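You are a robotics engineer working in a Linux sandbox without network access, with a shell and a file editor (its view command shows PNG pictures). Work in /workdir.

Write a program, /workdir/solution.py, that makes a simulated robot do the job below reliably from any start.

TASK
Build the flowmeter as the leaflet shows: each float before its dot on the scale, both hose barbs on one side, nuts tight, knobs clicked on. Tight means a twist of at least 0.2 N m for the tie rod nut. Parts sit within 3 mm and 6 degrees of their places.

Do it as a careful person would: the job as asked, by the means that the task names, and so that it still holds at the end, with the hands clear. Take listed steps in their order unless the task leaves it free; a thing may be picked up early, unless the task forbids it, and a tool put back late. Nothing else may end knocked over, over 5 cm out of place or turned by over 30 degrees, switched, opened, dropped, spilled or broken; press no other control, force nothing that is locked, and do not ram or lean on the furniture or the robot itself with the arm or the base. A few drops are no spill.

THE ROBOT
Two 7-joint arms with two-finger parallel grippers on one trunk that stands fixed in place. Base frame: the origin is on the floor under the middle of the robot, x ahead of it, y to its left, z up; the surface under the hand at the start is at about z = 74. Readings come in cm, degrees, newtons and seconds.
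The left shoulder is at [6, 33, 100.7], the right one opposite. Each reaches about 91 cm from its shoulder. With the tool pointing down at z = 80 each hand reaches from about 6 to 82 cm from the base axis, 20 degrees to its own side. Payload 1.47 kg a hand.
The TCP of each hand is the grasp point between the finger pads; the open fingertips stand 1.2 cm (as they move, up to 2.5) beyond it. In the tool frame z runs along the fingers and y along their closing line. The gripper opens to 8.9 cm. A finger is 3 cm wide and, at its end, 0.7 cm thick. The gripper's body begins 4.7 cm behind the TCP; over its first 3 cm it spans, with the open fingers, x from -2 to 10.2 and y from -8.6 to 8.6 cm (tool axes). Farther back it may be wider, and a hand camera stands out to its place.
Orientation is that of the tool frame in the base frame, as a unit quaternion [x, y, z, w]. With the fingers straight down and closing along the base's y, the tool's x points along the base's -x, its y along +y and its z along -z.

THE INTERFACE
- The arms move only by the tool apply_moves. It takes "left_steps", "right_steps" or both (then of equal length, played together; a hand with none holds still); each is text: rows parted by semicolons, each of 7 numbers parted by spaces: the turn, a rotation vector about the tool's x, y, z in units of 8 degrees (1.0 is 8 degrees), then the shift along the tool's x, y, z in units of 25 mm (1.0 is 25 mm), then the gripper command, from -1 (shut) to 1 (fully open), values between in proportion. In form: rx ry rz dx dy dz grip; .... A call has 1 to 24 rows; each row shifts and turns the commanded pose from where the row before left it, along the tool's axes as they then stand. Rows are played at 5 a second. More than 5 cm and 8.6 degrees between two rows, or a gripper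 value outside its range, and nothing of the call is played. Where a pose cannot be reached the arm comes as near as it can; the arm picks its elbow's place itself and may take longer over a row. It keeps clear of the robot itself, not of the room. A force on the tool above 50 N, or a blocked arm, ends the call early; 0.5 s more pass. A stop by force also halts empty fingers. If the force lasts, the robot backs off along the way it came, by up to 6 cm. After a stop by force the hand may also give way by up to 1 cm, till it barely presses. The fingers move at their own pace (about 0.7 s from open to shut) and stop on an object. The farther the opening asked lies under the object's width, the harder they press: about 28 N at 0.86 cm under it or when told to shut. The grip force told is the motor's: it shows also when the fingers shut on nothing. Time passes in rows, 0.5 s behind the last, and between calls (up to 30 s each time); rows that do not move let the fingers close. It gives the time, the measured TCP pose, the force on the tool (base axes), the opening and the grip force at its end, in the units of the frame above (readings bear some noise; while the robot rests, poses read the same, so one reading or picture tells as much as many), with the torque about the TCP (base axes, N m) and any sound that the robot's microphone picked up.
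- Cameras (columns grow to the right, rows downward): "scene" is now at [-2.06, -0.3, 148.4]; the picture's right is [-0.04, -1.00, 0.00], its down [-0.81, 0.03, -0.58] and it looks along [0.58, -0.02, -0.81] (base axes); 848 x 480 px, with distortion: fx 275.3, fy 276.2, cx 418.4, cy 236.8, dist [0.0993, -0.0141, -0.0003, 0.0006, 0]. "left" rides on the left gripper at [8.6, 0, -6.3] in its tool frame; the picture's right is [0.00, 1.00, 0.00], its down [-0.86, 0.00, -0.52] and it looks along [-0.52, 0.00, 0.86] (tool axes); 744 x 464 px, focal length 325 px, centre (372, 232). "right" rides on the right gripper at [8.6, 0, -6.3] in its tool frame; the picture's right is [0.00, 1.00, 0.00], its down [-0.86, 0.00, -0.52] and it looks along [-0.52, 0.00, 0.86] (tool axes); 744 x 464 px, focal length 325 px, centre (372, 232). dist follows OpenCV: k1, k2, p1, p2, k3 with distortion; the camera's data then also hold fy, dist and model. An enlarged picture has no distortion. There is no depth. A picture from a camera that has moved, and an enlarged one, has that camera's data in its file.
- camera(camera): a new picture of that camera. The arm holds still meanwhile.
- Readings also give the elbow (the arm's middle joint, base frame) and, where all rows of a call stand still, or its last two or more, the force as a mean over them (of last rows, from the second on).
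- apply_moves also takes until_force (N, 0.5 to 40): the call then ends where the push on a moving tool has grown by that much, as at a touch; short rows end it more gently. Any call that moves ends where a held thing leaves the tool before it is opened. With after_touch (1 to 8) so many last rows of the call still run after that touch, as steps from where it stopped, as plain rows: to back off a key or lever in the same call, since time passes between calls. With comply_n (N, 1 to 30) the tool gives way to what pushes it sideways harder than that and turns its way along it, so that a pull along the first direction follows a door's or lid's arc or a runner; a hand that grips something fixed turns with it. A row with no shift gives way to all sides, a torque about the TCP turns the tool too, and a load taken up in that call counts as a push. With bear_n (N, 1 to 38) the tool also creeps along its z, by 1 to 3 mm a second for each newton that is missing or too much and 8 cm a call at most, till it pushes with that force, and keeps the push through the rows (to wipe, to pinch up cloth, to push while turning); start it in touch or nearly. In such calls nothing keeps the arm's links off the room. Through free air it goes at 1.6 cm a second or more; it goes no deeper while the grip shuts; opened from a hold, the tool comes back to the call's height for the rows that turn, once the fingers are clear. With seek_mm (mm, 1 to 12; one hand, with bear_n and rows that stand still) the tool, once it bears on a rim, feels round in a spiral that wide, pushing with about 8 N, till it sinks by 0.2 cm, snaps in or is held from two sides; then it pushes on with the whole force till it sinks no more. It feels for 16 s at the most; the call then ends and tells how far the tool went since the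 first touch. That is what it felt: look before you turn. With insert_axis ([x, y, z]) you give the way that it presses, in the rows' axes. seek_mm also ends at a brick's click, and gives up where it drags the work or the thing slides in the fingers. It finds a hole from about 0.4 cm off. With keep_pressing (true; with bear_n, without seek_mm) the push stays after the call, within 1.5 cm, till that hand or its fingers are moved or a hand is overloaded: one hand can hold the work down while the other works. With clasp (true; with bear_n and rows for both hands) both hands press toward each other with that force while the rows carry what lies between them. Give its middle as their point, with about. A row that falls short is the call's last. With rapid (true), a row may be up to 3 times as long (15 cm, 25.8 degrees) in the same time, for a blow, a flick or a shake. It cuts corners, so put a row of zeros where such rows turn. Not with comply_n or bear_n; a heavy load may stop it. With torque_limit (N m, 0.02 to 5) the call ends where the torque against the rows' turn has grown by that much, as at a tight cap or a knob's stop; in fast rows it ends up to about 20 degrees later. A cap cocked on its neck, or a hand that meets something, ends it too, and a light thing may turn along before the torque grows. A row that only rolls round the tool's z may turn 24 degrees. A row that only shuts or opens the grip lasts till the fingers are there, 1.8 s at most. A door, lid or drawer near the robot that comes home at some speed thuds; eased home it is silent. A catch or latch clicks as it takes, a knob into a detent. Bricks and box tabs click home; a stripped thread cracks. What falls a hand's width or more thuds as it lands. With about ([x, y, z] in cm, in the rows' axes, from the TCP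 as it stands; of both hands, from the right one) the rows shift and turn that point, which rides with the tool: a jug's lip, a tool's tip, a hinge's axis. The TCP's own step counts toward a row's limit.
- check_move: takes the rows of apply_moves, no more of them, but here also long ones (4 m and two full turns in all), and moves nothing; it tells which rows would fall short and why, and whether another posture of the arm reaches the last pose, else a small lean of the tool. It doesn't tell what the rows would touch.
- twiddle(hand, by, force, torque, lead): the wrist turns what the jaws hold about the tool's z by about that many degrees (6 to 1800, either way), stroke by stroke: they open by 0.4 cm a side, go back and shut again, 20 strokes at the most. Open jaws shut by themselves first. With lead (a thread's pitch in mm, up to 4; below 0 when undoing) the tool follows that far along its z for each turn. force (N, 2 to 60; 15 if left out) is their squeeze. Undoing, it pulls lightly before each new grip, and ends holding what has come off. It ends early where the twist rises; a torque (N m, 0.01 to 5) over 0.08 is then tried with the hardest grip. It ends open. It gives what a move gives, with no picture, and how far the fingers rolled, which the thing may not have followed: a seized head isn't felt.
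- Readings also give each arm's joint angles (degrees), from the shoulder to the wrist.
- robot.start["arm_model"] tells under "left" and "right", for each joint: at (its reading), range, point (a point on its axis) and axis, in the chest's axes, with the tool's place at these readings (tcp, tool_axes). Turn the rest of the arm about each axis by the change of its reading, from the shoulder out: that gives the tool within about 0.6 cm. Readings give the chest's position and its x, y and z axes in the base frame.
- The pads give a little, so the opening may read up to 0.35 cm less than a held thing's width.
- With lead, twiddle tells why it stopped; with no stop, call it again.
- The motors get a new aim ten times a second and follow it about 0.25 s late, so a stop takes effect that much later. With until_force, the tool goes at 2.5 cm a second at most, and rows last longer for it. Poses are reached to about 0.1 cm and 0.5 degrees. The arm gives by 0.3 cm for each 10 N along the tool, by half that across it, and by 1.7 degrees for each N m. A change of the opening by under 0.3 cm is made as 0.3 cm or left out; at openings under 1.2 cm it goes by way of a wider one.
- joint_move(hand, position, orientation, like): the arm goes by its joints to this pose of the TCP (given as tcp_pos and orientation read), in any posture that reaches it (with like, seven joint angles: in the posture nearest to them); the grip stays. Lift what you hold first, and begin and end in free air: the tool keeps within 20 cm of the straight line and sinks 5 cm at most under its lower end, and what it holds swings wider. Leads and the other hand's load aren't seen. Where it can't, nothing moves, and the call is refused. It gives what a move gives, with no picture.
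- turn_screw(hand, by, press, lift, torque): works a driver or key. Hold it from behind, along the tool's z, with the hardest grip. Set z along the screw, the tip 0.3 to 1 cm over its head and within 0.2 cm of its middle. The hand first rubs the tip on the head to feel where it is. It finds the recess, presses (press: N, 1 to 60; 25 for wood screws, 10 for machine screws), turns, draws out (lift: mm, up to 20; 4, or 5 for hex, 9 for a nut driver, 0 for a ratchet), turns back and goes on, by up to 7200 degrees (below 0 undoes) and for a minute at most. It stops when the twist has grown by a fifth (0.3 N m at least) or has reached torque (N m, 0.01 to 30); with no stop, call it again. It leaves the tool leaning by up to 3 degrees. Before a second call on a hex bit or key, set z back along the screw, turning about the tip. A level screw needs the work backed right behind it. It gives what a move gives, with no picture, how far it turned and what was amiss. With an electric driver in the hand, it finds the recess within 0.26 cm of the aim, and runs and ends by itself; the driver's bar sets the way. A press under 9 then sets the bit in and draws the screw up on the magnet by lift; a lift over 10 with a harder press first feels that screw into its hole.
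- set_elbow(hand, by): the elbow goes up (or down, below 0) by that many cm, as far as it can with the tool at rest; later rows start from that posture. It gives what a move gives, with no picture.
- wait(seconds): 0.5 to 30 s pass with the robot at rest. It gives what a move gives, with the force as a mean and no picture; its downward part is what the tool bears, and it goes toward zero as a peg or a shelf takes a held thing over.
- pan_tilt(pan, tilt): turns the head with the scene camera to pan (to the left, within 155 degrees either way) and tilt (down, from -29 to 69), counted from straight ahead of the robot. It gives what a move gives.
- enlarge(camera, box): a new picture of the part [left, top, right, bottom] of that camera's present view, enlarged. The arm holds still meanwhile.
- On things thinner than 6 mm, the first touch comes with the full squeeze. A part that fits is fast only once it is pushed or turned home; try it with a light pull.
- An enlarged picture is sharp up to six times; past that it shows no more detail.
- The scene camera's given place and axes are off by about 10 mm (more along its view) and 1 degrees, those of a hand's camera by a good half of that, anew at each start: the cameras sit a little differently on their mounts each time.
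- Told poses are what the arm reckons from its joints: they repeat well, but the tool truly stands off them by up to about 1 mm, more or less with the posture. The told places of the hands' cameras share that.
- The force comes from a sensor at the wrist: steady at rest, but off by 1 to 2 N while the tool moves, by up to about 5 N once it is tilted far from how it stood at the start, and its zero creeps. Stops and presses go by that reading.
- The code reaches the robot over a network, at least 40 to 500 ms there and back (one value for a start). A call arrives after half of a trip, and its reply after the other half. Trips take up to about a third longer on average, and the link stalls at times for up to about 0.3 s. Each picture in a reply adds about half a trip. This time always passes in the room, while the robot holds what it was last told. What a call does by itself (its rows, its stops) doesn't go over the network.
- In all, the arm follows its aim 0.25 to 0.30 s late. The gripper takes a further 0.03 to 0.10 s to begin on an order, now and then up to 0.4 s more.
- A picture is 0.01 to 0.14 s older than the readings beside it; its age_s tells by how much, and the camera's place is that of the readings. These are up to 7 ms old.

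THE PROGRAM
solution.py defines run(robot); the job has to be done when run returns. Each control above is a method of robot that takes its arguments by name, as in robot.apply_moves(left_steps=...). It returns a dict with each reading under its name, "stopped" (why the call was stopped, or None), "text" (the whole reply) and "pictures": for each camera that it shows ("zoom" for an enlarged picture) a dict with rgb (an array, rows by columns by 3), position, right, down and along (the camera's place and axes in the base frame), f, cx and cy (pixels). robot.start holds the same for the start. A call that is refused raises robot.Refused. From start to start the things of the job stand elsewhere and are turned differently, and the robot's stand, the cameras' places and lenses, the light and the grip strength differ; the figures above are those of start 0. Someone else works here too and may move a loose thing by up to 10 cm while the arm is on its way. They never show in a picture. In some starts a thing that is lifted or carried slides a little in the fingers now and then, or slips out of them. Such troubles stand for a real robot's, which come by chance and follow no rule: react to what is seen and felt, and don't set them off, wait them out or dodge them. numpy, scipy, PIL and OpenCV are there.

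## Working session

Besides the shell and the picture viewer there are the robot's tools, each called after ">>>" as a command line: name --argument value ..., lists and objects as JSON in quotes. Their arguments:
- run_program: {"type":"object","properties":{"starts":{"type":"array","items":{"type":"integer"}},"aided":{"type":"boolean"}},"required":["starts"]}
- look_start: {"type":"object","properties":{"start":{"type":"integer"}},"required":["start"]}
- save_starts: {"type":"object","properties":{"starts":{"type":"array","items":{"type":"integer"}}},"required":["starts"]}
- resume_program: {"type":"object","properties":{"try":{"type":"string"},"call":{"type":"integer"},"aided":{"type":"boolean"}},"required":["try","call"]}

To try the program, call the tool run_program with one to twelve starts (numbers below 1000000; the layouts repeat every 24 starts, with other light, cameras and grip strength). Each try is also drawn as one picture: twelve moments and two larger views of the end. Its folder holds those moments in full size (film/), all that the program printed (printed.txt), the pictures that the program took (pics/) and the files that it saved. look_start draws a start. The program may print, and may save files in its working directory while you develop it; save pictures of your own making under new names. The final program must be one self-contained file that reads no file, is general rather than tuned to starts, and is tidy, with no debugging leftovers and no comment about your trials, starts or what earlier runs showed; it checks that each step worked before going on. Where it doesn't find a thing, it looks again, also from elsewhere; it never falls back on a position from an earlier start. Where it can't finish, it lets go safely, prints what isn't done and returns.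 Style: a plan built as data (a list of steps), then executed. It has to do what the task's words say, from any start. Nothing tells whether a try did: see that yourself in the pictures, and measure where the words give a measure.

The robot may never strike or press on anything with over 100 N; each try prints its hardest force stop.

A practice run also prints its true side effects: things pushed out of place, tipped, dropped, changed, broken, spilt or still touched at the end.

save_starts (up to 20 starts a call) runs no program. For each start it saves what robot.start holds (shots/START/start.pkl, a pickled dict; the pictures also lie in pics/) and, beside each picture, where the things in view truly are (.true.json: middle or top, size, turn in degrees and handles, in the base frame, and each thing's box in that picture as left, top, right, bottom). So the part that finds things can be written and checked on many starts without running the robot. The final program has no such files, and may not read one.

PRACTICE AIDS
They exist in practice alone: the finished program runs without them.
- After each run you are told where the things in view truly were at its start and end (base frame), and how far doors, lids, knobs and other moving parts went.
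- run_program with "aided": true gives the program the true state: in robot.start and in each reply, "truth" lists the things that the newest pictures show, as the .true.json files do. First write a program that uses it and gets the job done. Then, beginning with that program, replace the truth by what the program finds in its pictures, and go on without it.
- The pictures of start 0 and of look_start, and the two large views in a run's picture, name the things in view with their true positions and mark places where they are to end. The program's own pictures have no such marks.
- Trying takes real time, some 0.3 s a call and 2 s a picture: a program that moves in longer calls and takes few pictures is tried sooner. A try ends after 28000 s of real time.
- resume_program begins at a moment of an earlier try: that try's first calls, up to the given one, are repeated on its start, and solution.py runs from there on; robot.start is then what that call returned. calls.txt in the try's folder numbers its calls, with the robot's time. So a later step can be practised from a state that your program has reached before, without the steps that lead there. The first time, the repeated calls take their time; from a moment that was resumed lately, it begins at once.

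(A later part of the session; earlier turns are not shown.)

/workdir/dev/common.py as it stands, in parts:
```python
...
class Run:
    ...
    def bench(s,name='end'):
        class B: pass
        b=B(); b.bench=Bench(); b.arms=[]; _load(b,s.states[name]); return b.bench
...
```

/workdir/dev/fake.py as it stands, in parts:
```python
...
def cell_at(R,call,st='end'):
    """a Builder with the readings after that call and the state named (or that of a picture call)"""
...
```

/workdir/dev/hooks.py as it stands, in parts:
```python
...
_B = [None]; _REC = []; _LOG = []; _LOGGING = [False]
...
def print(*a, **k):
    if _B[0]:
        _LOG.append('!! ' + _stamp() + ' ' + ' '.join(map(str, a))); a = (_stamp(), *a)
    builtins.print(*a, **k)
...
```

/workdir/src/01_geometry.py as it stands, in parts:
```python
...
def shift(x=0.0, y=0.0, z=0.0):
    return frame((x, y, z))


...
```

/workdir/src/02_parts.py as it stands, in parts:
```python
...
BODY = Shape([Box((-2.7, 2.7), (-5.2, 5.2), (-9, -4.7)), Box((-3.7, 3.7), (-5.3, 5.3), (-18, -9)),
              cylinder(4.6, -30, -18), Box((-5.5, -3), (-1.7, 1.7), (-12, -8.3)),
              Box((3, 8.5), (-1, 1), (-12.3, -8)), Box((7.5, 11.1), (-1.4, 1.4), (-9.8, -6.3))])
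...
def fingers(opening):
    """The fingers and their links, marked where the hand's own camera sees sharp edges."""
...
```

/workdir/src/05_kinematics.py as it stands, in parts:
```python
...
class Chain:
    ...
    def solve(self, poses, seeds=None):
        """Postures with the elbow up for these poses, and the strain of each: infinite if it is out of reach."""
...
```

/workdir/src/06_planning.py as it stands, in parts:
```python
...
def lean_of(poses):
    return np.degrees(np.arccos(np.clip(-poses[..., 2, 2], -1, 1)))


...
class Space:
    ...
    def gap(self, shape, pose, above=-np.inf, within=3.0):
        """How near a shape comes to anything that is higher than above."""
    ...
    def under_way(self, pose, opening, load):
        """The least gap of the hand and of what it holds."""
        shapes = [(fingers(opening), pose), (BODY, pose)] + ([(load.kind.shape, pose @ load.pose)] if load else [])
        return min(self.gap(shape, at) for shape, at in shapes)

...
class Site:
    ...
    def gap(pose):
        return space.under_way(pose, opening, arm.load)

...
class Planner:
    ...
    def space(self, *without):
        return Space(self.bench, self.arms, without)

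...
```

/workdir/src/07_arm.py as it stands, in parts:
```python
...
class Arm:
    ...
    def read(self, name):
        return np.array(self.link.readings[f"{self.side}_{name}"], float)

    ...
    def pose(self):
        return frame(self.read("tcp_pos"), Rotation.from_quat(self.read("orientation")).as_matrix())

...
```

```bash
cd /workdir; sed -n 330,543p src/09*.py; cat src/10*.py
```

```text
                        self.missed.remove(kind)

    def give_up(self):
        """Frees the hands and parks them, as far as that can be done."""
        for arm in self.arms:
            with suppress(Setback):
                arm.back_off()
                if arm.load and arm.holds(arm.load.kind):
                    self.put_away(arm)
            with suppress(Setback):
                if arm.load:
                    arm.feel(shift(z=TABLE - arm.aim[2, 3]) @ arm.aim, 3, 0.4)
                    self.let_go(arm)
                self.park(arm)


class Builder(Handler):
    """The skills that the plan's steps name. Each one checks its work and raises Setback if it has failed."""

    def look_round(self):
        """Calibrates the hands' cameras and finds the things of the job."""
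        views = [arm.calibrate() for arm in self.arms if arm.mount is MOUNT]
        self.survey(lambda _: all(map(self.accounted_for, STOCK)) and self.bench.dots, views=views)
        self.need(BASE)

    def draw_near(self):
        """Draws the base within easy reach by its tie rods, first moving aside whatever is in the way."""
        for _ in range(14):
            base, = self.need(BASE)
            course = self.planner.course(base)
            if course is None:
                break
            if course.in_the_way:
                self.move_aside(course.in_the_way[0], base.middle, course.ground)
            else:
                self.tow(base, course)

    def tow(self, base, course):
        arm, rod, on_base, self.watch = course.arm, course.rod * X, inverse(base.pose) @ course.grip, base.middle
        log("tow", course.rod, course.bearing, course.length, arm.side, lean_of(course.grip))  # DEV
        self.travel(arm, shift(z=ROD_LOOK_HEIGHT) @ course.grip, ROD.opening)
        self.refit(base, [arm.look()])
        self.close_on(arm, base.pose @ on_base, ROD)
        start = arm.pose
        way = carry(base.pose @ tow(course.rod, course.bearing, course.length), rod) - carry(base.pose, rod)
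        try:
            stopped = arm.feel(frame(way) @ arm.aim, 25, 0.45)
        finally:
            self.bench.move(base, base.pose @ tow(course.rod, course.bearing, apart(start, arm.pose)[0]))
            arm.grip(ROD.release)
        arm.back_off()
        self.refit(base, [arm.look()], (0.8, 0.8, 0, 0, 0, 20), base.pose @ frame(rod))
        if stopped:
            raise Setback("the base met something on its way")

    def place(self, seat):
        """Puts a part into its seat, fetching it unless a hand still holds it. Gives the arm and the part's aim."""
        for _ in range(5):
            base, = self.need(BASE)
            goal = seat_goal(seat, base.pose)
            for arm in self.carriers():
                arm.tries += 1
                return arm, self.deliver(arm, goal)
            things = self.need(seat.kind)
            if lies_flat(things[0]) and not self.planner.transfer(things[0], goal):
                self.slide_out(things[0], goal)
                continue
            transfer = self.fetch([thing for thing in things if thing.on is base] or things,
                                  partial(self.planner.transfer, goal=goal), partial(self.planner.detour, goal=goal))
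            if transfer.goal is not goal:
                self.set_down(transfer.arm, transfer.goal)
        raise Setback(f"the {seat.kind.name} does not come to stand as it should")

    def book(self, thing, seat):
        """Notes a part as built in."""
        base = self.bench.one(BASE)
        spin = heading_of(base.pose[:3, :3].T @ thing.pose[:3, 0]) if thing.kind.round else 0
        thing.pose, thing.on, thing.seat, thing.fallen = base.pose @ flat(*seat.place, spin), base, seat, False

    def sight_part(self, arm, thing):
        """Looks for a part at its seat. Tells whether it is in it, and gives its pose if it shows elsewhere nearby."""
        kind, seated = thing.kind, thing.pose
        middle = carry(seated, (kind.shape.middle if kind in FLOATS else kind.shape.high)[2] * Z)
        view = arm.look(middle, 7) if kind.round else arm.look()
        if kind in FLOATS:
            share = (view.lookup(view.picture.classify(1.5), carry(seated, kind.shape.cloud)) == kind.colour).mean()
            log("float", share)  # DEV
            return share > 0.2, None
        view, yaw = view.behind(self.neighbours(thing)), 0.5 * (not kind.round)
        best = fit([view], kind.shape, seated, (0.15, 0.15, 0.15, 0, 0, 0), (0, 0, 0, 1.5, 1.5, yaw), seated)
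        log("verify", kind.name, best, inverse(seated) @ best.pose)  # DEV
        if best.support < 0.7:
            best = prefer(best, fit([view], kind.shape, seated @ shift(z=0.7), (0.6, 0.6, 0.8, 6, 6, 0),
                                    (0, 0, 0, 0, 0, yaw), seated, 5), 0.15)
            log("wide", kind.name, best, inverse(seated) @ best.pose)  # DEV
        if best.support < 0.55:
            return False, None
        distance, angle = apart(seated, best.pose)
        return distance < 0.35 and angle < 5, best.pose

    def check_seat(self, thing):
        """As sight_part, but from other sides too if need be."""
        (base,), seat, found = self.need(BASE), thing.seat, None
        arm = min(self.arms, key=lambda arm: np.linalg.norm(arm.pose[:3, 3] - thing.middle))
        top = carry(base.pose, (*seat.place[:2], max(seat.mouth, seat.place[2] + thing.kind.shape.high[2])))
        facing = (lambda ways: np.abs(ways @ base.pose[:3, 1]) > 0.33) if thing.kind in PLATES else None
        for look in range(3):
            if look or facing or np.linalg.norm(arm.pose[:3, 3] - top) > 9:
                self.refit(base, [self.look_at(arm, top, facing)])
            sits, pose = self.sight_part(arm, thing)
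            if sits:
                return True, pose
            found = found if pose is None else pose
        return False, found

    def confirm(self, seat):
        """Checks that a part sits in its seat. If not, it counts as loose again."""
        thing = self.bench.occupant(seat)
        sits, pose = self.check_seat(thing)
        if sits:
            return
        if pose is not None:
            thing.pose, thing.seat = pose, None
            raise Setback(f"the {thing.kind.name} does not sit right")
        self.bench.forget(thing)
        found = self.search(thing.kind, limit=4)
        if found is None:
            print(f"The {thing.kind.name} was felt to go in, but it does not show clearly.")
            self.bench.things.append(thing)
        elif np.linalg.norm(found.middle - thing.middle) < 0.35 and angle_between(found.pose[:3, 2], Z) < 5:
            self.book(found, seat)
        else:
            raise Setback(f"the {thing.kind.name} has fallen off")

    def claim(self, seat):
        """Books a part that has got into its seat by itself, if it is seen there. Tells whether it is."""
        thing = Thing(seat.kind, np.eye(4))
        self.book(thing, seat)
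        if not self.check_seat(thing)[0]:
            return False
        self.bench.forget(*(other for other in self.bench.strays(seat.kind) if other.fallen))
        self.bench.things.append(thing)
        return True

    def recover(self, step):
        """Clears up after a setback. A part that has gone astray near its seat may have fallen into it."""
        slipped, seat = self.free_hands(), step.seat
        if step.skill is Builder.install and not self.carriers() and not self.bench.occupant(seat):
            poses = [thing.pose for thing in self.bench.strays(seat.kind) if thing.fallen]
            if not self.accounted_for(seat.kind) and seat.kind in self.bench.last:
                poses.append(self.bench.last[seat.kind])
            place = carry(self.need(BASE)[0].pose, seat.place)
            with suppress(Setback):
                if any(np.linalg.norm((pose[:3, 3] - place)[:2]) < 7 for pose in poses) and self.claim(seat):
                    return
        self.find_missing(slipped)

    def install(self, seat):
        arm, _ = self.place(seat)
        self.book(self.let_go(arm), seat)

    def drop_float(self, seat):
        """Installs the float that has the colour of the scale's dot behind that tube."""
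        if not self.survey(lambda _: self.bench.dots, self.need(SCALE)[0].middle):
            raise Setback("the dots on the scale cannot be read")
        seat = replace(seat, kind=self.bench.dots[seat.place[0]])
        if self.accounted_for(seat.kind) or not self.claim(seat):
            self.install(seat)

    def screw_on(self, seat):
        """Starts a nut on its rod, centres the hand on the rod, and turns until the twist has risen."""
        arm, target = self.place(seat)
        nut, arm.load, stopped = arm.load, None, None
        log("nut hold", nut.pose)  # DEV
        for angle in (240, 1440, 1440, 1440, 1440, 1440):
            stopped = self.link.call("twiddle", hand=arm.side, by=angle, force=20, torque=NUT_TORQUE_NM,
                                     lead=NUT_PITCH_MM)["stopped"]
            arm.aim, arm.opening = arm.pose, arm.width
            log("twiddle", extra(self.link.readings), (arm.pose @ nut.pose - target)[:3, 3], arm.pose[:2, 3] - target[:2, 3])  # DEV
            if stopped or (arm.pose @ nut.pose)[2, 3] < target[2, 3] - seat.drop - 0.5:
                break
            arm.follow([flat(*target[:2, 3], arm.aim[2, 3], heading_of(arm.aim[:3, 0])) @ turn(X, 180)])
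        arm.load = nut
        thing = self.let_go(arm)
        if "twist" not in (stopped or ""):
            self.bench.forget(thing)
            raise Setback("the nut has not become tight")
        self.book(thing, seat)

    def click_on(self, seat):
        """Sets a knob on its stem and presses it with the shut fingers until it is heard to snap on."""
        self.link.sounds = ""
        arm, target = self.place(seat)
        thing = self.let_go(arm)
        thing.on = self.bench.one(BASE)
        on_top = frame(carry(target, KNOB.shape.high[2] * Z), arm.aim[:3, :3]) @ shift(z=-fingertip(0))
        arm.grip(0.0)
        arm.follow([shift(z=0.8) @ on_top], step=1.0)
        at_rest = arm.read("force")
        arm.feel(shift(z=-1.2) @ on_top, 6, 0.12)
        for _ in range(14):
            push = arm.read("force") - at_rest
            log("press", self.link.sounds, arm.pose[:3, 3] - on_top[:3, 3], push)  # DEV
            if self.link.clicked() or push[2] > KNOB_PRESS or arm.play([shift(*0.03 * push[:2], -0.3) @ arm.aim]):
                break
        arm.follow([shift(z=2.0) @ on_top], step=1.0)
        arm.grip(KNOB.release)
        if not self.link.clicked():
            raise Setback("the knob has not clicked on")
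        self.book(thing, seat)

    def stand_back(self):
        for arm in self.arms:
            self.park(arm)


# ---------------------------------------------------------------- the plan

@dataclass
class Step:
    name: str
    skill: callable
    seat: Seat = None


ATTEMPTS, PATIENCE_S = 12, 1500
PLAN = [
    Step("look round", Builder.look_round),
    Step("base within reach", Builder.draw_near),
    *(Step(f"seal cup {n}", Builder.install, Seat(CUP, (x, 0, FLOOR), DECK, DECK, drop=0.35, firm=False))
      for n, x in enumerate(COLUMNS, 1)),
    *(Step(f"flow tube {n}", Builder.install, Seat(TUBE, (x, 0, 2.6), 4.5, 4.5, into=CUP, lean=40))
      for n, x in enumerate(COLUMNS, 1)),
    *(Step(f"float {n}", Builder.drop_float, Seat(None, (x, 0, 5.2), 13.1, 13.1, 0.85, TUBE, 7.3, firm=False, push=5))
      for n, x in enumerate(COLUMNS, 1)),
    *(Step(f"float stop {n}", Builder.install, Seat(STOP, (x, 0, 12.4), 13.1, 13.1, 0.45, TUBE))
      for n, x in enumerate(COLUMNS, 1)),
    Step("tube guard", Builder.install, Seat(GUARD, (0, -SLOT, FLOOR), DECK, DECK, lean=50, push=4)),
    Step("scale plate", Builder.install, Seat(SCALE, (0, SLOT, FLOOR), DECK, DECK, lean=50, push=4)),
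    Step("valve block", Builder.install, Seat(BLOCK, (0, 0, SHOULDER), ROD_TOP, SHOULDER, lean=40, push=6)),
    *(Step(f"nut {n}", Builder.screw_on, Seat(NUT, (x, 0, 15.7), ROD_TOP, ROD_TOP, drop=0.7, lean=1, push=4))
      for n, x in enumerate(RODS, 1)),
    *(Step(f"knob {n}", Builder.click_on, Seat(KNOB, (x, 0, 16.15), 17.1, 16.5, into=BLOCK, drop=0.35, lean=1))
      for n, x in enumerate(COLUMNS, 1)),
    Step("stand back", Builder.stand_back),
]


def carry_out(builder, step):
    """Does a step, and begins it anew after each setback. Tells whether it is done."""
    builder.planner.shunned, builder.missed, begun = [], set(), builder.link.time
    mark(builder, step)  # DEV
    for attempt in range(ATTEMPTS):
        try:
            if attempt:
                builder.recover(step)
            if step.seat is None:
                step.skill(builder)
                return True
            if not builder.bench.occupant(step.seat):
                step.skill(builder, step.seat)
            builder.confirm(step.seat)
            return True
        except (Setback, ValueError, LookupError, cv2.error) as setback:
            print(f"{step.name}: {setback}")
            log(traceback.format_exc()) if not isinstance(setback, Setback) else None  # DEV
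            if attempt > 2 and builder.link.time > begun + PATIENCE_S:
                break
    return False


def run(robot):
    builder = Builder(robot)
    steps = begin(builder, PLAN)  # DEV
    for number, step in enumerate(steps):
        if not carry_out(builder, step):
            builder.give_up()
            print("Not done:", ", ".join(step.name for step in PLAN[number:]))
            return
    print("The flowmeter is built.")
```

```bash
cd /workdir; ls runs | tail -15; grep -v 'tumbled\|stops so far\|locate\|trued' runs/033_start28/log.txt | cut -c1-220 | tail -40; cat dev/fake.py
```

```text
032_start91
032_start93
032_start95
033_start24
033_start25
033_start27
033_start28
033_start30
033_start33
033_start37
033_start39
033_start40
033_start41
033_start43
033_start45
!! [64 142s] tube guard: the held thing left the tool
   [70 148s] trace tube guard sup 0.81/423 [46.89 -5.16 75.67] (93, -131) TRUTH [([46.8, -5.3, 76.0], 90)]
   [72 165s] trace tube guard sup 0.81/547 [46.86 -5.23 75.6 ] (93, -131) TRUTH [([46.8, -5.3, 76.0], 90)]
   [72 165s] drag tube guard right 0.0 [46.86 -5.23 78.56] rot [ 90.  155.9  -0. ] [ 49.66 -10.07  78.56] rot [ 90.  155.9  -0. ]
!! [76 193s] tube guard: there was no way to take the tube guard as it lay
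   [82 201s] trace tube guard sup 0.84/356 [49.2  -8.49 74.64] (102, -119) TRUTH [([49.0, -8.5, 75.0], 99)]
   [85 221s] trace tube guard sup 0.83/449 [49.2  -8.48 74.63] (102, -119) TRUTH [([49.0, -8.5, 75.0], 99)]
   [88 248s] drag tube guard left 0.0 [46.21 -6.93 76.76] rot [-180.    0.    0.] [51.81 -6.93 76.76] rot [-180.    0.    0.]
!! [95 275s] tube guard: there was no way to take the tube guard as it lay
   [107 307s] trace tube guard sup 0.87/259 [54.61 -9.07 74.45] (99, -119) TRUTH [([54.4, -8.9, 75.1], 100)]
   [109 327s] trace tube guard sup 0.83/356 [54.58 -9.04 74.4 ] (100, -119) TRUTH [([54.4, -8.9, 75.1], 100)]
   [134 418s] crossing 0.0 [ 63.81 -19.77  73.25]
   [140 432s] crossing 0.6362519158467178 [53.52  7.58 76.  ]
   [141 432s] drag tube guard left 0.0 [51.52 -7.82 76.64] rot [-46.6 173.9   0. ] [ 46.67 -10.62  76.64] rot [-46.6 173.9   0. ]
!! [141 432s] tube guard: there is no free way for the hand
!! [141 432s] tube guard: there is no free way for the hand
!! [141 432s] tube guard: there is no free way for the hand
!! [141 432s] tube guard: there is no free way for the hand
!! [141 432s] tube guard: there is no free way for the hand
!! [141 432s] tube guard: there is no free way for the hand
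!! [141 432s] tube guard: there is no free way for the hand
!! [141 432s] tube guard: there is no free way for the hand
!! [141 432s] tube guard: there is no free way for the hand
!! [141 432s] RESULT tube guard False
== scale plate  call 141  t 432 cpu 166
!! [141 432s] scale plate: there is no free way for the hand
!! [141 432s] scale plate: there is no free way for the hand
!! [141 432s] scale plate: there is no free way for the hand
!! [141 432s] scale plate: there is no free way for the hand
!! [141 432s] scale plate: there is no free way for the hand
!! [141 432s] scale plate: there is no free way for the hand
!! [141 432s] scale plate: there is no free way for the hand
!! [141 432s] scale plate: there is no free way for the hand
!! [141 432s] scale plate: there is no free way for the hand
!! [141 432s] scale plate: there is no free way for the hand
!! [141 432s] scale plate: there is no free way for the hand
!! [141 432s] scale plate: there is no free way for the hand
!! [141 432s] RESULT scale plate False
!! [141 432s] The flowmeter is built.
!! [141 432s] END cpu 188
exec(open('/workdir/dev/common.py').read())
KINDS={k.name:k for k in SMALL+LARGE}
class FakeArm:
    def __init__(s,S,h):
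        s.side=h; s.chain=Chain(S['arm_model'][h],frame(S['chest position'],np.array(S['chest axes']).T)); s.posture=np.array([0,10,0,100,0,80,0.]); s.aim=s.chain.forward(s.posture[None])[0][0]; s.parked=True; s.load=None
def layout(n):
    L,rim=pickle.load(open('/workdir/tmp/benches.pkl','rb'))[n]; B=Bench(); B.rim=rim; B.bare=B.inland(GROUND)>0
    for name,p in L:
        k=KINDS[name]; t=Thing(k,p)
        if k.colour and any(o.kind.colour and np.linalg.norm(o.middle-t.middle)<2 for o in B.things): continue
        B.things+=[t]+[Thing(h,p@q,t) for h,q in k.holds]
    S=shot(n); return B,[FakeArm(S,h) for h in('left','right')]
def plot(B,arms,extra=(),title=''):
    s=4; im=np.full((100*s,150*s,3),255,np.uint8); P=lambda p:np.round(np.stack([(75-p[...,1])*s,(90-p[...,0])*s],-1)).astype(np.int32)
    for u in P(GROUND[B.inland(GROUND)>0]): cv2.circle(im,tuple(map(int,u)),2,(235,225,200),-1)
    for a in arms:
        for r in(62,66): cv2.circle(im,tuple(map(int,P(a.chain.shoulder))),r*s,(200,200,255),1)
        cv2.circle(im,tuple(map(int,P(a.chain.shoulder))),10*s,(100,100,100),1)
    for t in B.things:
        col=tuple(map(int,PAL[t.kind.colour])) if t.kind.colour not in(0,WHITE) else (120,120,120)
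        for h in t.kind.shape.hulls: cv2.polylines(im,[cv2.convexHull(P(carry(t.pose,h)))],True,col,1,cv2.LINE_AA)
    for sh,p,col in extra:
        for h in sh.hulls: cv2.polylines(im,[cv2.convexHull(P(carry(p,h)))],True,col,1,cv2.LINE_AA)
    cv2.putText(im,title,(5,40),0,.7,(0,0,0),1); return im
class FakeRobot:
    class Refused(Exception): pass
    def __init__(s,start): s.start=start
def cell_at(R,call,st='end'):
    """a Builder with the readings after that call and the state named (or that of a picture call)"""
    S=dict(R.r['start']); b=Builder(FakeRobot(S))
    for c in R.calls[:call]: b.link.readings.update(c['reply'])
    full=R.states['end']; _load(b,full)
    if st!='end':
        d=R.states[st] if isinstance(st,str) else R.calls[st-1]['state']; bare=b.bench.bare; _load(b,d); b.bench.bare=bare
        for a,l in zip(b.arms,d['loads']): a.load=l and Thing(_KINDS[l[0]],l[1])
    for a in b.arms: a.aim=a.pose
    return b
```

```bash
cd /workdir; sed -n 1,250p src/04*.py
```

```text
# ---------------------------------------------------------------- finding things

CELL = 0.75
GROUND_SHAPE = (220, 320)
GROUND = grid(CELL * np.arange(GROUND_SHAPE[0]) - 35, CELL * np.arange(GROUND_SHAPE[1]) - 120, [TABLE])
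FLAT_DOUBT = np.array([1.0, 1.0, 0, 0, 0, 3.0])


def placed(things):
    return [(thing.kind.shape, thing.pose) for thing in things]


class Relief:
    """A map of the height of the highest of some points within a margin."""
    STEP = CELL / 3

    def __init__(self, cloud, margin):
        self.heights = np.full(3 * np.array(GROUND_SHAPE), TABLE, np.float32)
        np.maximum.at(self.heights, self.cells(cloud), cloud[:, 2])
        self.heights = cv2.dilate(self.heights, disc(2 * margin / self.STEP))

    def cells(self, points):
        return tuple(np.clip((points[..., k] - GROUND[0, k]) / self.STEP + 0.5, 0, size - 1).astype(int)
                     for k, size in enumerate(self.heights.shape))

    def at(self, points):
        return self.heights[self.cells(points)]

    def lift(self, poses, points):
        """How far each pose must rise to bring all of the points that ride with it above the map."""
        points = carry(poses, points)
        return (self.at(points) - points[..., 2]).max(1)


def likely_poses(views, kind, cells, count):
    """Poses on the given cells of the ground at which the colours best suit a large thing."""
    headings = np.arange(0, 360 / len(kind.headings), 6)
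    scores = np.ones((len(headings), len(cells)))
    for points, colours in kind.patches:
        heights, layer = np.unique(points[:, 2], return_inverse=True)
        seen = np.array([[view.lookup(view.colours, GROUND + height * Z) for height in heights] for view in views])
        shares = ((((seen & colours) > 0).sum(0) + 0.12) / ((seen > 0).sum(0) + 0.3)).astype(np.float32)
        for score, heading in zip(scores, headings):
            steps = np.round(carry(turn(Z, heading), points) / CELL).astype(int)
            offsets = layer * len(GROUND) + steps[:, 0] * GROUND_SHAPE[1] + steps[:, 1]
            score *= np.take(shares, cells + offsets[:, None], mode="clip").mean(0)
    poses = []
    for _ in range(count):
        way, cell = np.unravel_index(np.argmax(scores), scores.shape)
        poses.append(flat(*GROUND[cells[cell]], headings[way]))
        near = np.linalg.norm(GROUND[cells] - GROUND[cells[cell]], axis=1) < 2.5
        scores[np.ix_(np.abs(wrap(headings - headings[way])) < 20, near)] = 0
    return poses


def showing(views, kind, pose):
    """In how many of the views, in shares, a thing shows the colour that tells which way round it stands."""
    points, colours = kind.tell
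    return sum(((view.lookup(view.picture.colours, carry(pose, points)) & colours) > 0).mean() for view in views)


def without_glare(colours):
    """The colours, with the white patches that shine on brass counted as gold."""
    count, labels = cv2.connectedComponents((colours == WHITE).astype(np.uint8))
    grown = cv2.dilate(labels.astype(np.float32), np.ones((9, 9))).astype(int)
    ring = (grown > 0) & (labels == 0)
    gold = (colours == GOLD) * (1 + 5 * binary_fill_holes(labels))
    golden = np.bincount(grown[ring], gold[ring], count) / (np.bincount(grown[ring], minlength=count) + 1)
    return np.where(golden[labels] > 0.3, GOLD, colours).astype(np.uint8)


def blobs(view):
    """The small round parts that stand out from the table, each as (thing standing upright, pixels of its hull)."""
    found, colours = [], without_glare(view.colours)
    grain = int(max(1, 0.12 * view.scale(view.at_height(view.size / 2, TABLE))))
    for colour in (GREEN, BLUE, RED, GOLD, NEUTRAL):
        mask = cv2.morphologyEx(((colours & colour) > 0).astype(np.uint8), cv2.MORPH_OPEN, disc(2), iterations=grain)
        for contour in cv2.findContours(mask, cv2.RETR_EXTERNAL, cv2.CHAIN_APPROX_SIMPLE)[0]:
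            hull = cv2.convexHull(contour)
            moments = cv2.moments(hull)
            if moments["m00"] < 10:
                continue
            pixel = np.array([moments["m10"], moments["m01"]]) / moments["m00"]
            brightness = view.picture.tint[cv2.fillConvexPoly(np.zeros_like(mask), hull, 1) > 0, 2].mean()
            hue = colour if colour != NEUTRAL else WHITE if brightness > view.picture.table[2] - 0.25 else DARK
            things = [Thing(kind, frame(view.at_height(pixel, TABLE + kind.shape.middle[2]) - kind.shape.middle))
                      for kind in SMALL if kind.colour == hue]
            area = moments["m00"] + cv2.arcLength(hull, True) / 2
            misfits = [np.log(area / cv2.contourArea(cv2.convexHull(view.project(
                carry(thing.pose, thing.kind.shape.hulls[0])).astype(np.float32)))) for thing in things]
            best = int(np.argmin(np.abs(misfits)))
            thing, scale = things[best], view.scale(things[best].middle)
            if not -0.9 < misfits[best] < 0.9 or scale < 3.5:
                continue
            rim = np.vstack([segment(a, b, 2)[0] for a, b in zip(hull[:, 0], np.roll(hull[:, 0], 1, 0))])
            ring = view.at_height(rim + unit(rim - pixel) * (2 + 0.6 * scale), TABLE)
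            sharp = view.nearest_edges(rim, unit(rim - pixel), 3)[1].mean()
            if (view.lookup(view.colours, ring) == TAN).mean() > 0.55 and sharp > 0.35:
                found.append((thing, hull))
                blank = pixel + (hull[:, 0] - pixel) * 1.2 + unit(hull[:, 0] - pixel) * 2
                cv2.fillConvexPoly(colours, np.round(blank).astype(np.int32), 0)
    return found


def resting(kind, stance, x, y, heading=0.0):
    """The pose of a round part that stands (0), lies (90) or stands on its head (180) with its middle over x, y."""
    height = kind.shape.high[0] if stance == 90 else kind.shape.middle[2]
    return flat(x, y, TABLE + height, heading) @ turn(Y, stance) @ frame(-kind.shape.middle)


def stance_of(pose):
    return 90 * round(angle_between(pose[:3, 2], Z) / 90)


def examine(view, thing, hull):
    """Which part a blob in a close view is, and how it rests. Gives the kind and the fit, or two Nones."""
    blob = cv2.fillConvexPoly(np.zeros(view.size[::-1], np.uint8), hull, 1) > 0
    pixel, results = view.project(thing.middle), []

    def overlap(kind, pose):
        covered = view.silhouette([(kind.shape, pose)])
        return (covered & blob).sum() / (covered | blob).sum()

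    for kind in (kind for kind in SMALL if kind.colour == thing.kind.colour):
        for stance, odds in ((0, 0.03), (180, 0.0), (90, -0.03)):
            spot = view.at_height(pixel, carry(resting(kind, stance, 0, 0), kind.shape.middle)[2])[:2]
            guesses = [resting(kind, stance, *spot, heading) for heading in range(0, 360 if stance == 90 else 1, 20)]
            guess = max(guesses, key=lambda pose: overlap(kind, pose))
            if overlap(kind, guess) < 0.35:
                continue
            pivot = frame(carry(guess, kind.shape.middle))
            for flip in (0, 180) if stance == 90 else (0,):
                start = pivot @ turn(Z, flip) @ inverse(pivot) @ guess
                found = fit([view], kind.shape, start, (0.6, 0.6, 0, 0, 0, 16 * (stance == 90)),
                            (0, 0, 0.08, 0, 0, 0), pivot, tries=2)
                results.append((found.merit + 0.4 * overlap(kind, found.pose) + odds, kind, found))
    return max(results, key=lambda result: result[0], default=(0, None, None))[1:]


def tinted(view, colour, scale, decoys):
    """The pixels of that colour that no decoy covers. Dark ones are those that are darker than their surroundings."""
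    picture = view.picture
    mask = without_glare(picture.classify(1.4 if colour == BLUE else 1.0)) == colour
    if colour == DARK:
        hollow = cv2.morphologyEx(picture.tint[..., 2].copy(), cv2.MORPH_BLACKHAT, np.ones((int(3.2 * scale),) * 2))
        mask = (picture.colours & NEUTRAL > 0) & (hollow > 0.4)
    mask = (mask & ~view.silhouette(view.screens + decoys, round(0.25 * scale))).astype(np.uint8)
    return cv2.morphologyEx(mask, cv2.MORPH_OPEN, disc(1.3 * scale)) if colour == DARK else mask


def crossing(views, colour, decoys, points):
    """The one of the points at which all the views show that colour, or None."""
    sure = np.ones(len(points))
    for view in views:
        scale = np.median(view.scale(points))
        sure *= view.lookup(cv2.GaussianBlur(tinted(view, colour, scale, decoys).astype(np.float32), (0, 0),
                                             0.7 * scale), points)
    log("crossing", sure.max() ** (1 / len(views)), points[np.argmax(sure)])  # DEV
    return points[np.argmax(sure)] if sure.max() > 0.04 ** len(views) else None


def tumbles(step):
    """Turns that point the z axis every way, about that many degrees apart."""
    return np.array([turn(Z, heading) @ turn(Y, tilt) for tilt in spaced(0, 180, step)
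                     for heading in spaced(0, 360, step / (np.sin(np.radians(tilt)) + 1e-3))[1:]])


def fit_fallen(views, kind, point):
    """The pose of a round part that has its beacon near the point and may lie any way."""
    shape, step = kind.shape, 23 if kind.colour else 5

    def foot(poses):
        return carry(poses, shape.cloud)[..., 2].min(-1) - TABLE

    def anyhow(guess):
        found = fit(views, shape, guess, (0.25, 0.25, 0.25, 0.6 * step, 0.6 * step, 0), tries=1)
        return replace(found, support=found.support - max(0, -foot(found.pose) - 0.1))

    def on_table(guess):
        stance, middle = stance_of(guess), carry(guess, shape.middle)
        guess = resting(kind, stance, *middle[:2], heading_of(guess[:3, 2]))
        found = fit(views, shape, guess, (0.6, 0.6, 0, 0, 0, 10 * (stance == 90)), (0, 0, 0.08, 0, 0, 0),
                    frame(carry(guess, shape.middle)), tries=2)
        return replace(found, support=found.support + 0.05)

    poses = frame(point) @ tumbles(step) @ shift(z=-kind.beacon[1])
    if kind.tell:
        poses = poses[foot(poses) > min(-1.2, foot(poses).max() - 0.1)]
        band = np.array([[showing(views, kind, pose @ shift(z=z)) for z in (-1.3, 0, 1.3)] for pose in poses])
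        poses = poses[np.argsort(band @ (0.5, -1, 0.5))[:120]]
    motions = nudges(grid(*[spaced(-0.6, 0.6, 0.3)] * 3, [0], [0], [0]))
    scores = np.array([sum(edge_scores(view, shape, pose, motions, round(0.15 * view.scale(point))) for view in views)
                       for pose in poses])
    guesses = [poses[index] @ motions[np.argmax(scores[index])] for index in np.argsort(-scores.max(1))[:7]]
    fits = sorted(map(anyhow, guesses), key=lambda found: -found.support)[:2]
    fits += [anyhow(found.pose @ shift(z=shape.high[2]) @ turn(X, 180)) for found in fits]
    fits += [on_table(found.pose) for found in fits if foot(found.pose) < 0.7]
    log("fallen", kind.name, *[(round(f.support, 2), round(angle_between(f.pose[:3, 2], Z))) for f in fits])  # DEV
    best = max(fits, key=lambda found: found.merit)
    axis, tilt = best.pose[:3, 2], angle_between(best.pose[:3, 2], Z)
    tilt = 180 * round(tilt / 180) if abs(tilt - 90) > 90 - 0.3 * step else tilt
    middle = flat(*carry(best.pose, shape.middle), heading_of(axis))
    return replace(best, pose=middle @ turn(Y, tilt) @ frame(-shape.middle))


def straight_edges(view, near):
    """The straight edges that a view shows around a point, each as the rays to its two ends."""
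    ends = view.picture.lines
    middles = view.at_height(ends.mean(1), TABLE + 4)
    keep = ((np.linalg.norm(ends[:, 0] - ends[:, 1], axis=1) > 2.2 * view.scale(middles))
            & (np.linalg.norm((middles - near)[:, :2], axis=1) < 25) & (view.lookup(view.colours, middles) > 0))
    return view.at_height(ends[keep], TABLE) - view.eye


def edges_in_space(views, near):
    """The straight edges that two of the views agree on, each as its two ends."""
    def meeting(eye, rays, other_eye, normals):
        return eye + rays * ((normals @ (other_eye - eye))[:, None] / np.einsum("nij,nj->ni", rays, normals))[..., None]

    found = []
    for (eye, rays), (other_eye, others) in combinations([(view.eye, straight_edges(view, near)) for view in views], 2):
        normals, other_normals = (unit(np.cross(pairs[:, 0], pairs[:, 1])) for pairs in (rays, others))
        a, b = np.nonzero(np.abs(normals @ other_normals.T) < 0.99)
        ends = np.stack([meeting(eye, rays[a], other_eye, other_normals[b]),
                         meeting(other_eye, others[b], eye, normals[a])], axis=1)
        way = unit(ends[:, 0, 1] - ends[:, 0, 0])
        marks = np.sort(np.einsum("nkij,nj->nki", ends - ends[:, :1, :1], way), axis=2)
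        shared = np.column_stack([marks[..., 0].max(1), marks[..., 1].min(1)])
        keep = (shared[:, 1] - shared[:, 0] > 2.2) & (np.abs(ends[..., 2] - TABLE - 9).max((1, 2)) < 9.6)
        found.append((ends[:, 0, :1] + shared[..., None] * way[:, None])[keep])
    return np.concatenate(found)


def line_scores(views, ends):
    """How well the views show each of these straight edges."""
    points, scores = ends[..., :1, :] + spaced(0.05, 0.95, 0.13)[:, None] * np.diff(ends, axis=-2), []
    for view in views:
        pixels = view.project(points)
        way = np.round(heading_of(pixels[..., -1:, :] - pixels[..., :1, :]) / 22.5 + 4).astype(int) % 8
        pixels = np.round(pixels).astype(int)
        inside = view.inside(pixels)
        strength = view.picture.edge_maps(2)[way, pixels[..., 1] * inside, pixels[..., 0] * inside]
        scores.append((strength * inside).mean(-1, dtype=float))
    return np.mean(scores, axis=0)


def clearest_edges(views, near, known):
    """The longest and clearest of the straight edges around a point that are not part of a known shape."""
```

```bash
cd /workdir; sed -n 250,560p src/04*.py
```

```text
    """The longest and clearest of the straight edges around a point that are not part of a known shape."""
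    edges = edges_in_space(views, near)
    edges = edges[known.distance(edges).max(1) > 0.6]
    lengths = np.linalg.norm(edges[:, 0] - edges[:, 1], axis=1)
    return edges[np.argsort(-line_scores(views, edges) ** 3 * lengths)[:70]]


def landings(last):
    """Where the middle part of a plate's bottom edge may land if it falls from a pose."""
    edge = carry(last, grid((-3, 3), [0], [0])) * (1, 1, 0)
    across = unit(np.cross(edge[1] - edge[0], Z))
    return edge + (grid(spaced(-4, 4, 0.4), TABLE + np.array([0, 0.6, 1.15, DECK - 0.7, DECK])) @ [across, Z])[:, None]


def tumbled_poses(views, kind, edges, near, known):
    """Poses that lay an edge of a plate or block along one of the edges, the likeliest first."""
    box, scored = kind.shape.solids[0], []
    corners = grid(*zip(box.low, box.high))
    outline = np.array([corners[[a, a | bit]] for a in range(8) for bit in (1, 2, 4) if not a & bit])
    outline = outline[np.linalg.norm(outline[:, 0] - outline[:, 1], axis=1) > 1].reshape(-1, 3)
    for start, end in edges:
        spare = abs(box.high[0] - np.linalg.norm(end - start) / 2) + 0.3
        along = flat(*(start + end) / 2, heading_of(end - start)) @ turn(Y, angle_between(end - start, Z) - 90)
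        poses = along @ nudges(grid(spaced(-spare, spare, 0.4), [0], [0], range(-180, 180, 4), [0], [0]))
        poses = np.concatenate([poses @ turn(Z, flip) @ frame(-box.low * (0, 1, 1)) for flip in (0, 180)])
        poses = poses[carry(poses, corners)[..., 2].min(1) > TABLE - 0.7]
        if len(poses):
            scores = line_scores(views, carry(poses, outline).reshape(len(poses), -1, 2, 3)).mean(1)
            scores -= 0.005 * np.linalg.norm((carry(poses, [kind.shape.middle])[:, 0] - near)[:, :2], axis=1)
            scored.append((scores.max(), poses[np.argmax(scores)]))
    middles = [np.zeros(3)]
    for _, pose in sorted(scored, key=lambda entry: -entry[0]):
        cloud = carry(pose, kind.shape.cloud)
        gap = min(known.distance(cloud).min(), cloud[:, 2].min() - TABLE)
        if abs(gap) < 1 and np.linalg.norm(middles - cloud.mean(0), axis=1).min() > 0.8:
            middles.append(cloud.mean(0))
            yield pose


def variants(kind, pose):
    """The poses that put the box of a plate or block in much the same place. The block is tried level, too."""
    box = kind.shape.solids[0]
    middle, size = (box.low + box.high) / 2, box.high - box.low
    roll = (np.degrees(np.arctan2(*pose[2, 1:3])) + 45) % 90 - 45
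    return [pose @ frame(middle) @ turn(X, angle) @ frame(rotation=rotation) @ frame(-middle)
            for angle in ((0, -roll) if kind is BLOCK and abs(roll) > 4 else (0,))
            for rotation in Rotation.create_group("O").as_matrix() if np.abs(np.abs(rotation) @ size - size).max() < 1]


def fit_tumbled(views, kind, last, bench):
    """The pose of a plate or block that may lie any way near its last pose, among other things. None if none shows.

    Of poses that look alike, the one counts that the thing has come to by the shortest way.
    """
    def refined(guess, tries=1):
        return covering(fit(clear, kind.shape if kind is BLOCK else SLAB, guess, (0.3, 0.3, 0.3, 3, 2, 2), tries=tries))

    def covering(found):
        return replace(found, support=found.support * min(1, 1.25 * cover(found.pose)))

    def cover(pose):
        """How much of the table behind a plate in that pose is hidden by something unknown."""
        if kind is BLOCK:
            return 1
        points, covered = carry(pose, kind.shape.cloud), [np.full(len(kind.shape.cloud) // 3, 0.65)]
        for view in clear:
            behind = view.at_height(view.project(points), TABLE)
            bare = (view.lookup(view.colours, behind) > 0) & (bench.inland(behind) > 0)
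            covered.append(view.lookup(view.picture.chill, behind[bare]) > 0.02)
        taken = any(np.linalg.norm(thing.middle - points.mean(0)) < 1.2 for thing in others if thing.kind in PLATES)
        return np.concatenate(covered).mean() * (not taken)

    def likelihood(found):
        facing = [view for view in views if kind.tell and carry(inverse(found.pose), view.eye)[1] < -3 or kind is BLOCK]
        shown = showing(facing, kind, found.pose) - 0.2 * len(facing) if facing else 0
        swung = angle_between(found.pose[:3, 0], last[:3, 0])
        return found.merit + 0.2 * shown - 0.002 * swung - np.dot(apart(last, found.pose), (0.002, 0.0005))

    near, fits = carry(last, kind.shape.middle), []
    others = bench.near(np.append(near[:2], TABLE))
    known = joined(placed(others or bench.things))
    clear, wide = ([view.behind(placed(things)) for view in views] for things in (others, bench.loose(LEAFLET)))
    sets = [clearest_edges(some, near, known) for some in (clear, wide)] + [landings(last)] * (kind in PLATES)
    for edges in sets:
        guesses = (pose for pose in tumbled_poses(views, kind, edges, near, known) if cover(pose) > 0.55)
        fits += [refined(guess, 2) for guess in islice(guesses, 5 if kind is BLOCK else 3)]
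    if not fits:
        return None
    log("tumbled", *[(round(float(f.support), 2), f.tested, round(float(cover(f.pose)), 2), carry(f.pose, kind.shape.middle)) for f in fits])  # DEV
    best = max(fits, key=lambda found: found.merit)
    for _ in range(2):
        best = max(map(refined, variants(kind, refined(best.pose, 4).pose)), key=likelihood)
    best = prefer(best, refined(best.pose, 4), 0)
    part = Thing(kind, best.pose)
    if kind in PLATES and slant(part) > 70 and part.middle[2] < TABLE + 1.3:
        lying = fit(clear, SLAB, laid(part, spot_of(part)), (0.6, 0.6, 0, 0, 0, 4), pivot=spot_of(part))
        return prefer(covering(lying), best, 0.05)
    return best


def rim_around(top):
    """The lines around the cells of a table's top. What bulges out of a straight end is no part of the table."""
    border = binary_fill_holes(top) & ~binary_erosion(binary_fill_holes(top))
    points = GROUND[border.ravel(), :2]
    lines = ConvexHull(points).equations
    front = lines[np.argmax((np.abs(points @ lines[:, :2].T + lines[:, 2]) < CELL).sum(0))]
    for outward in np.outer((1, -1), (-front[1], front[0])):
        marks = np.sort(points @ outward)[::-1]
        straight = marks[12:-12][marks[:-24] - marks[24:] < CELL]
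        if len(straight) and marks[0] - straight[0] < 30:
            lines = np.vstack([lines, (*outward, -straight[0])])
    return lines


class Bench:
    """What is known of the table and of the things on it."""

    def __init__(self):
        self.things = []
        self.bare = np.zeros(len(GROUND), bool)
        self.green = np.zeros(len(GROUND), bool)  # where a neighbouring table's mat shows
        self.rim = np.array([[0, 0, 1e3]])
        self.dots = {}  # for each column, the float that the scale's dot asks for
        self.last = {}  # for each kind, the pose in which one was last lost sight of

    def one(self, kind):
        return next((thing for thing in self.things if thing.kind is kind), None)

    def strays(self, kind):
        return [thing for thing in self.things if thing.kind is kind and not thing.seat]

    def loose(self, kind):
        return [thing for thing in self.strays(kind) if not any(other.lost for other in (thing, thing.on) if other)]

    def count(self, kind):
        return len(self.loose(kind)) + sum(thing.kind is kind for thing in self.things if thing.seat)

    def occupant(self, seat):
        return next((thing for thing in self.things if thing.seat and thing.seat.place == seat.place), None)

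    def forget(self, *things):
        self.last.update({thing.kind: thing.pose for thing in things})
        self.things = [thing for thing in self.things if thing not in things]

    def riders(self, thing):
        return [other for other in self.things if other.on is thing]

    def near(self, point):
        return [thing for thing in self.things if np.linalg.norm(thing.middle - point) < 25 + thing.kind.shape.radius]

    def small_at(self, point):
        return [thing for thing in self.things if thing.kind.colour and not thing.on
                and np.linalg.norm(thing.middle - point) < 1.6]

    def whole(self, thing):
        """The shape of a thing together with all that stands on it."""
        return joined([(shape, inverse(thing.pose) @ pose) for shape, pose in placed([thing, *self.riders(thing)])])

    def move(self, thing, pose):
        for rider in self.riders(thing):
            rider.pose = pose @ inverse(thing.pose) @ rider.pose
        thing.pose, thing.lost = pose, False

    def inland(self, points):
        """How far inside the table's rim each point lies."""
        return -(points[..., :2] @ self.rim[:, :2].T + self.rim[:, 2]).max(-1)

    def edge_at(self, point):
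        """The nearest place on the rim, as a level pose whose x points outward."""
        side = self.rim[np.argmax(self.rim @ (*point[:2], 1))]
        return flat(*point[:2], TABLE, heading_of(side)) @ shift(self.inland(point))

    def free_edges(self):
        """Places all along the rim, except on a side where another table adjoins."""
        inland = self.inland(GROUND)
        edges = np.array([self.edge_at(point) for point in GROUND[np.abs(inland) < CELL / 2][::4]])
        mat = GROUND[self.green & (inland < -0.5)]
        return edges[edges[:, :3, 0] @ self.edge_at(np.median(mat, axis=0))[:3, 0] < 0.5] if len(mat) > 30 else edges

    def note_rim(self, view, edge):
        """Corrects the rim from a close view of a place on it. Tells how much farther out it is."""
        across = spaced(-4, 4, 0.1)
        seen = view.lookup(view.colours, carry(edge, grid(across, spaced(-15, 15, 1), [0]))).reshape(len(across), -1)
        usable = (seen > 0).all(0) & (seen[:10] == TAN).all(0) & (seen[-10:] != TAN).all(0)
        if usable.sum() < 4:
            self.update([view])
            raise Setback("the table's edge is not where it seemed")
        beyond = np.median(across[(seen[:, usable] == TAN).sum(0)])
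        self.rim[self.rim[:, :2] @ edge[:2, 0] > 0.95, 2] -= beyond
        return beyond

    def cloud(self, without=()):
        return np.vstack([np.zeros((0, 3))] + [carry(thing.pose, thing.kind.shape.cloud)
                                               for thing in self.things if thing not in without])

    def update(self, views):
        """Takes in wide views of the table as it is now."""
        for view in views:
            seen = view.lookup(view.colours, GROUND) * (view.scale(GROUND) > 3.5)
            self.bare |= seen == TAN
            self.green |= seen == GREEN
        solid = cv2.morphologyEx(self.bare.reshape(GROUND_SHAPE).astype(np.uint8), cv2.MORPH_OPEN, np.ones((5, 5)))
        _, labels, stats, _ = cv2.connectedComponentsWithStats(solid)
        if len(stats) < 2:
            return
        self.rim = rim_around(labels == 1 + np.argmax(stats[1:, cv2.CC_STAT_AREA]))
        for kind in LARGE:
            self.locate(kind, views)
        for view in views:
            self.note_small(view)
        if self.loose(SCALE) and not self.dots:
            self.read_scale(self.one(SCALE), views)

    def read_scale(self, scale, views):
        seen = np.array([view.lookup(view.picture.colours, carry(scale.pose, DOTS + offset))
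                         for view in views for offset in grid((-0.3, 0, 0.3), [0], (-0.3, 0, 0.3))])
        votes = np.array([(seen == kind.colour).sum(0) for kind in FLOATS])
        if votes.max(0).min() >= 4 and len(set(votes.argmax(0))) == len(FLOATS):
            self.dots = {x: FLOATS[index] for x, index in zip(COLUMNS, votes.argmax(0))}

    def locate(self, kind, views):
        """Confirms a large thing where it was, or else searches for it."""
        known = self.one(kind)
        if known and known.seat:
            return
        others = [thing for thing in self.things if not thing.kind.colour and not thing.lost
                  and known not in (thing, thing.on or thing)]
        views = [view.behind(placed(others)) for view in views]
        full = [(kind.shape, np.eye(4))] + [(held.shape, pose) for held, pose in kind.holds]
        shape = self.whole(known) if known else joined(full)
        if known and not known.lost:
            found = fit(views, shape, known.pose, FLAT_DOUBT / 2, tries=1)
            if found.support > 0.5 and found.tested > 150:
                self.move(known, found.pose)
            if found.support > 0.4 or found.tested < 150:
                return
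            known.lost = True
        fits = []
        for guess in likely_poses(views, kind, np.flatnonzero(self.inland(GROUND) > -3), 3):
            rough = fit(views, shape, guess, 1.5 * FLAT_DOUBT, tries=2)
            fits += [fit(views, shape, rough.pose @ turn(Z, heading), FLAT_DOUBT / 2, tries=1)
                     for heading in kind.headings[1:] if not kind.tell] + [rough]
            if max(found.support for found in fits) > 0.7:
                break
        found = max(fits, key=lambda found: found.support * min(1, found.tested / 150))
        lead = showing(views, kind, found.pose) - showing(views, kind, found.pose @ turn(Z, 180)) if kind.tell else 1
        log("locate", kind.name, *fits, round(lead, 2))  # DEV
        if found.support < 0.5 or found.tested < 150 or abs(lead) < 0.45:
            return
        pose = found.pose @ turn(Z, 180 * (lead < 0))
        if known:
            self.move(known, pose)
        else:
            thing = Thing(kind, pose)
            self.things += [thing] + [Thing(held, pose @ place, thing) for held, place in kind.holds]

    def decoys(self, kind):
        """What is known and might be taken for a fallen part of that kind, as (shape, pose) pairs."""
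        pairs = []
        for thing in self.things:
            solids = thing.kind.shape.solids
            if thing.kind in (BASE, RACK, STAND, BLOCK):
                solids = [solid for solid in solids if not isinstance(solid, Box)]
            doubtful = thing.kind.colour and not thing.seat and self.count(thing.kind) > STOCK[thing.kind]
            if solids and (thing.kind is kind or not doubtful):
                pairs.append((Shape(solids), thing.pose))
        return pairs

    def suspects(self, view, kind):
        """The points at which a wide view shows patches that may be fallen parts of that kind."""
        scale = view.scale(view.at_height(view.size / 2, TABLE))
        mask = cv2.morphologyEx(tinted(view, kind.beacon[0], scale, self.decoys(kind)), cv2.MORPH_CLOSE, disc(scale / 2))
        _, _, stats, pixels = cv2.connectedComponentsWithStats(mask)
        relief, found = Relief(self.cloud(), 0.5), []
        for area, pixel in zip(stats[1:, cv2.CC_STAT_AREA], pixels[1:]):
            ray = np.array([view.at_height(pixel, height) for height in spaced(TABLE + 19, TABLE, 0.25)])
            point = ray[np.argmax(ray[:, 2] < relief.at(ray) + 1)]
            area /= view.scale(point) ** 2
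            if (0.6 if kind.colour else 0.12) < area < 14 and self.inland(point) > 0:
                found.append(point)
        return found

    def add_fallen(self, kind, pose):
        """Notes a fallen part in place of whatever it has been taken for."""
        part = Thing(kind, pose, fallen=True)
        self.things = [thing for thing in self.things if thing.seat or not thing.kind.colour
                       or kind.shape.distance(carry(inverse(pose), thing.middle)) > 0.4]
        cloud = carry(pose, kind.shape.cloud)
        part.on = next((thing for thing in self.things if thing.kind in LARGE[1:] and not thing.on
                        and thing.kind.shape.distance(carry(inverse(thing.pose), cloud)).min() < 1), None)
        self.things.append(part)
        return part

    def note_small(self, view):
        """Forgets the small parts whose places the view shows bare, and notes those that it shows. Gives its blobs."""
        view = view.behind(placed(thing for thing in self.things if not thing.kind.colour and not thing.lost))
        found = [(thing, hull) for thing, hull in blobs(view) if self.inland(thing.middle) > 0.5]
        for thing in [thing for thing in self.things if thing.kind.colour and not thing.on]:
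            core = thing.middle + grid((-0.3, 0, 0.3), (-0.3, 0, 0.3), [0])
            if (view.lookup(view.colours, core) == TAN).all() and view.scale(thing.middle) > 3.5:
                self.forget(thing)
        noted = []
        for thing, hull in found:
            same = self.small_at(thing.middle)
            if not (same and same[0].kind.colour == thing.kind.colour
                    and (same[0].lost or np.linalg.norm(same[0].middle - thing.middle) < 0.6)):
                self.forget(*same)
                self.things.append(thing)
                same = [thing]
            noted.append((same[0], hull))
        return noted
```

```bash
cd /workdir; cat > dev/t30.py <<'E'
exec(open('/workdir/dev/fake.py').read())
R=Run('033_start28'); b=cell_at(R,141); _B[0]=b; _LOGGING[0]=True
for t in b.bench.things: print(t.kind.name, np.round(t.middle,1), t.lost, t.fallen)
sp=b.planner.space()
for a in b.arms:
    print(a.side,a.parked,np.round(a.pose[:3,3],1),lean_of(a.pose),a.opening,a.perch,'gap',sp.under_way(a.pose,a.opening,None), np.round(a.posture))
a=b.arms[0]
for dz in range(0,22,2):
    p=shift(z=dz)@a.pose
    print(dz,round(sp.gap(fingers(2.5),p),2),round(sp.gap(BODY,p),2), a.chain.solve(p,a.posture)[1])
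for c in R.calls[130:141]: print(c['name'] if 'name' in c else list(c)[:5], np.round(c['reply'].get('left_tcp_pos',0),1), c['reply'].get('stopped'))
E
python dev/t30.py
```

```text
[0 432s] leaflet [95.8 -3.3 87.1] False False
[0 432s] rack [55.5 33.2 76. ] False False
[0 432s] flow tube [62.1 39.5 80.8] False False
[0 432s] flow tube [61.9 33.  80.8] False False
[0 432s] flow tube [61.8 26.5 80.8] False False
[0 432s] base [55.5  6.4 82.2] False False
[0 432s] stand [ 67.5 -15.7  75.2] False False
[0 432s] scale plate [ 69.8 -14.1  79.9] False False
[0 432s] seal cup [ 79.2 -22.8  75.2] False False
[0 432s] blue float [52.8 16.  75.1] False False
[0 432s] gold float [46.4 19.8 75.1] False False
[0 432s] knob [ 78.  -16.7  74.8] False False
[0 432s] float stop [59.2 52.9 74.9] False False
[0 432s] seal cup [ 47.1 -32.6  75.2] False False
[0 432s] nut [81.3 -5.  74.7] False False
[0 432s] knob [ 58.6 -31.8  74.8] False False
[0 432s] valve block [58.2 47.1 75.9] False False
[0 432s] red float [53.2 21.3 75.1] False False
[0 432s] seal cup [ 72.  -38.7  75.2] False False
[0 432s] float stop [84.2 22.6 74.9] False False
[0 432s] float stop [75.2 24.8 74.9] False False
[0 432s] left False [52.8  3.8 83.8] 30.161822109522557 2.5 None gap 1.3250678428832257 [23. 51.  9. 63.  1. 96. 16.]
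[0 432s] right True [ 13.2 -74.1 106.1] 0.11459375542867764 2.5 None gap 3.0 [-24. -20. -48. 114. -15.  80.  13.]
[0 432s] 0 1.33 1.85 [1.139]
[0 432s] 2 1.31 2.58 [1.255]
[0 432s] 4 1.33 3.0 [1.402]
[0 432s] 6 1.79 3.0 [1.585]
[0 432s] 8 1.81 3.0 [1.808]
[0 432s] 10 2.77 3.0 [2.076]
[0 432s] 12 3.0 3.0 [inf]
[0 432s] 14 3.0 3.0 [inf]
[0 432s] 16 3.0 3.0 [inf]
[0 432s] 18 3.0 3.0 [inf]
[0 432s] 20 3.0 3.0 [inf]
[0 432s] ['control', 'kw', 'reply', 'aims', 'state'] [ 13.2  74.3 105.7] None
[0 432s] ['control', 'kw', 'reply', 'aims', 'state'] 0 None
[0 432s] ['control', 'kw', 'reply', 'aims', 'state'] [ 13.2  74.3 105.7] None
[0 432s] ['control', 'kw', 'reply', 'aims', 'state'] 0 None
[0 432s] ['control', 'kw', 'reply', 'aims', 'state'] [ 13.2  74.3 105.6] None
[0 432s] ['control', 'kw', 'reply', 'aims', 'state'] [ 13.2  74.3 105.6] None
[0 432s] ['control', 'kw', 'reply', 'aims', 'state'] [ 13.2  74.3 105.6] None
[0 432s] ['control', 'kw', 'reply', 'aims', 'state'] [52.7  3.8 95.7] None
[0 432s] ['control', 'kw', 'reply', 'aims', 'state'] [52.8  3.8 83.8] None
[0 432s] ['control', 'kw', 'reply', 'aims', 'state'] 0 None
[0 432s] ['control', 'kw', 'reply', 'aims', 'state'] 0 None
```

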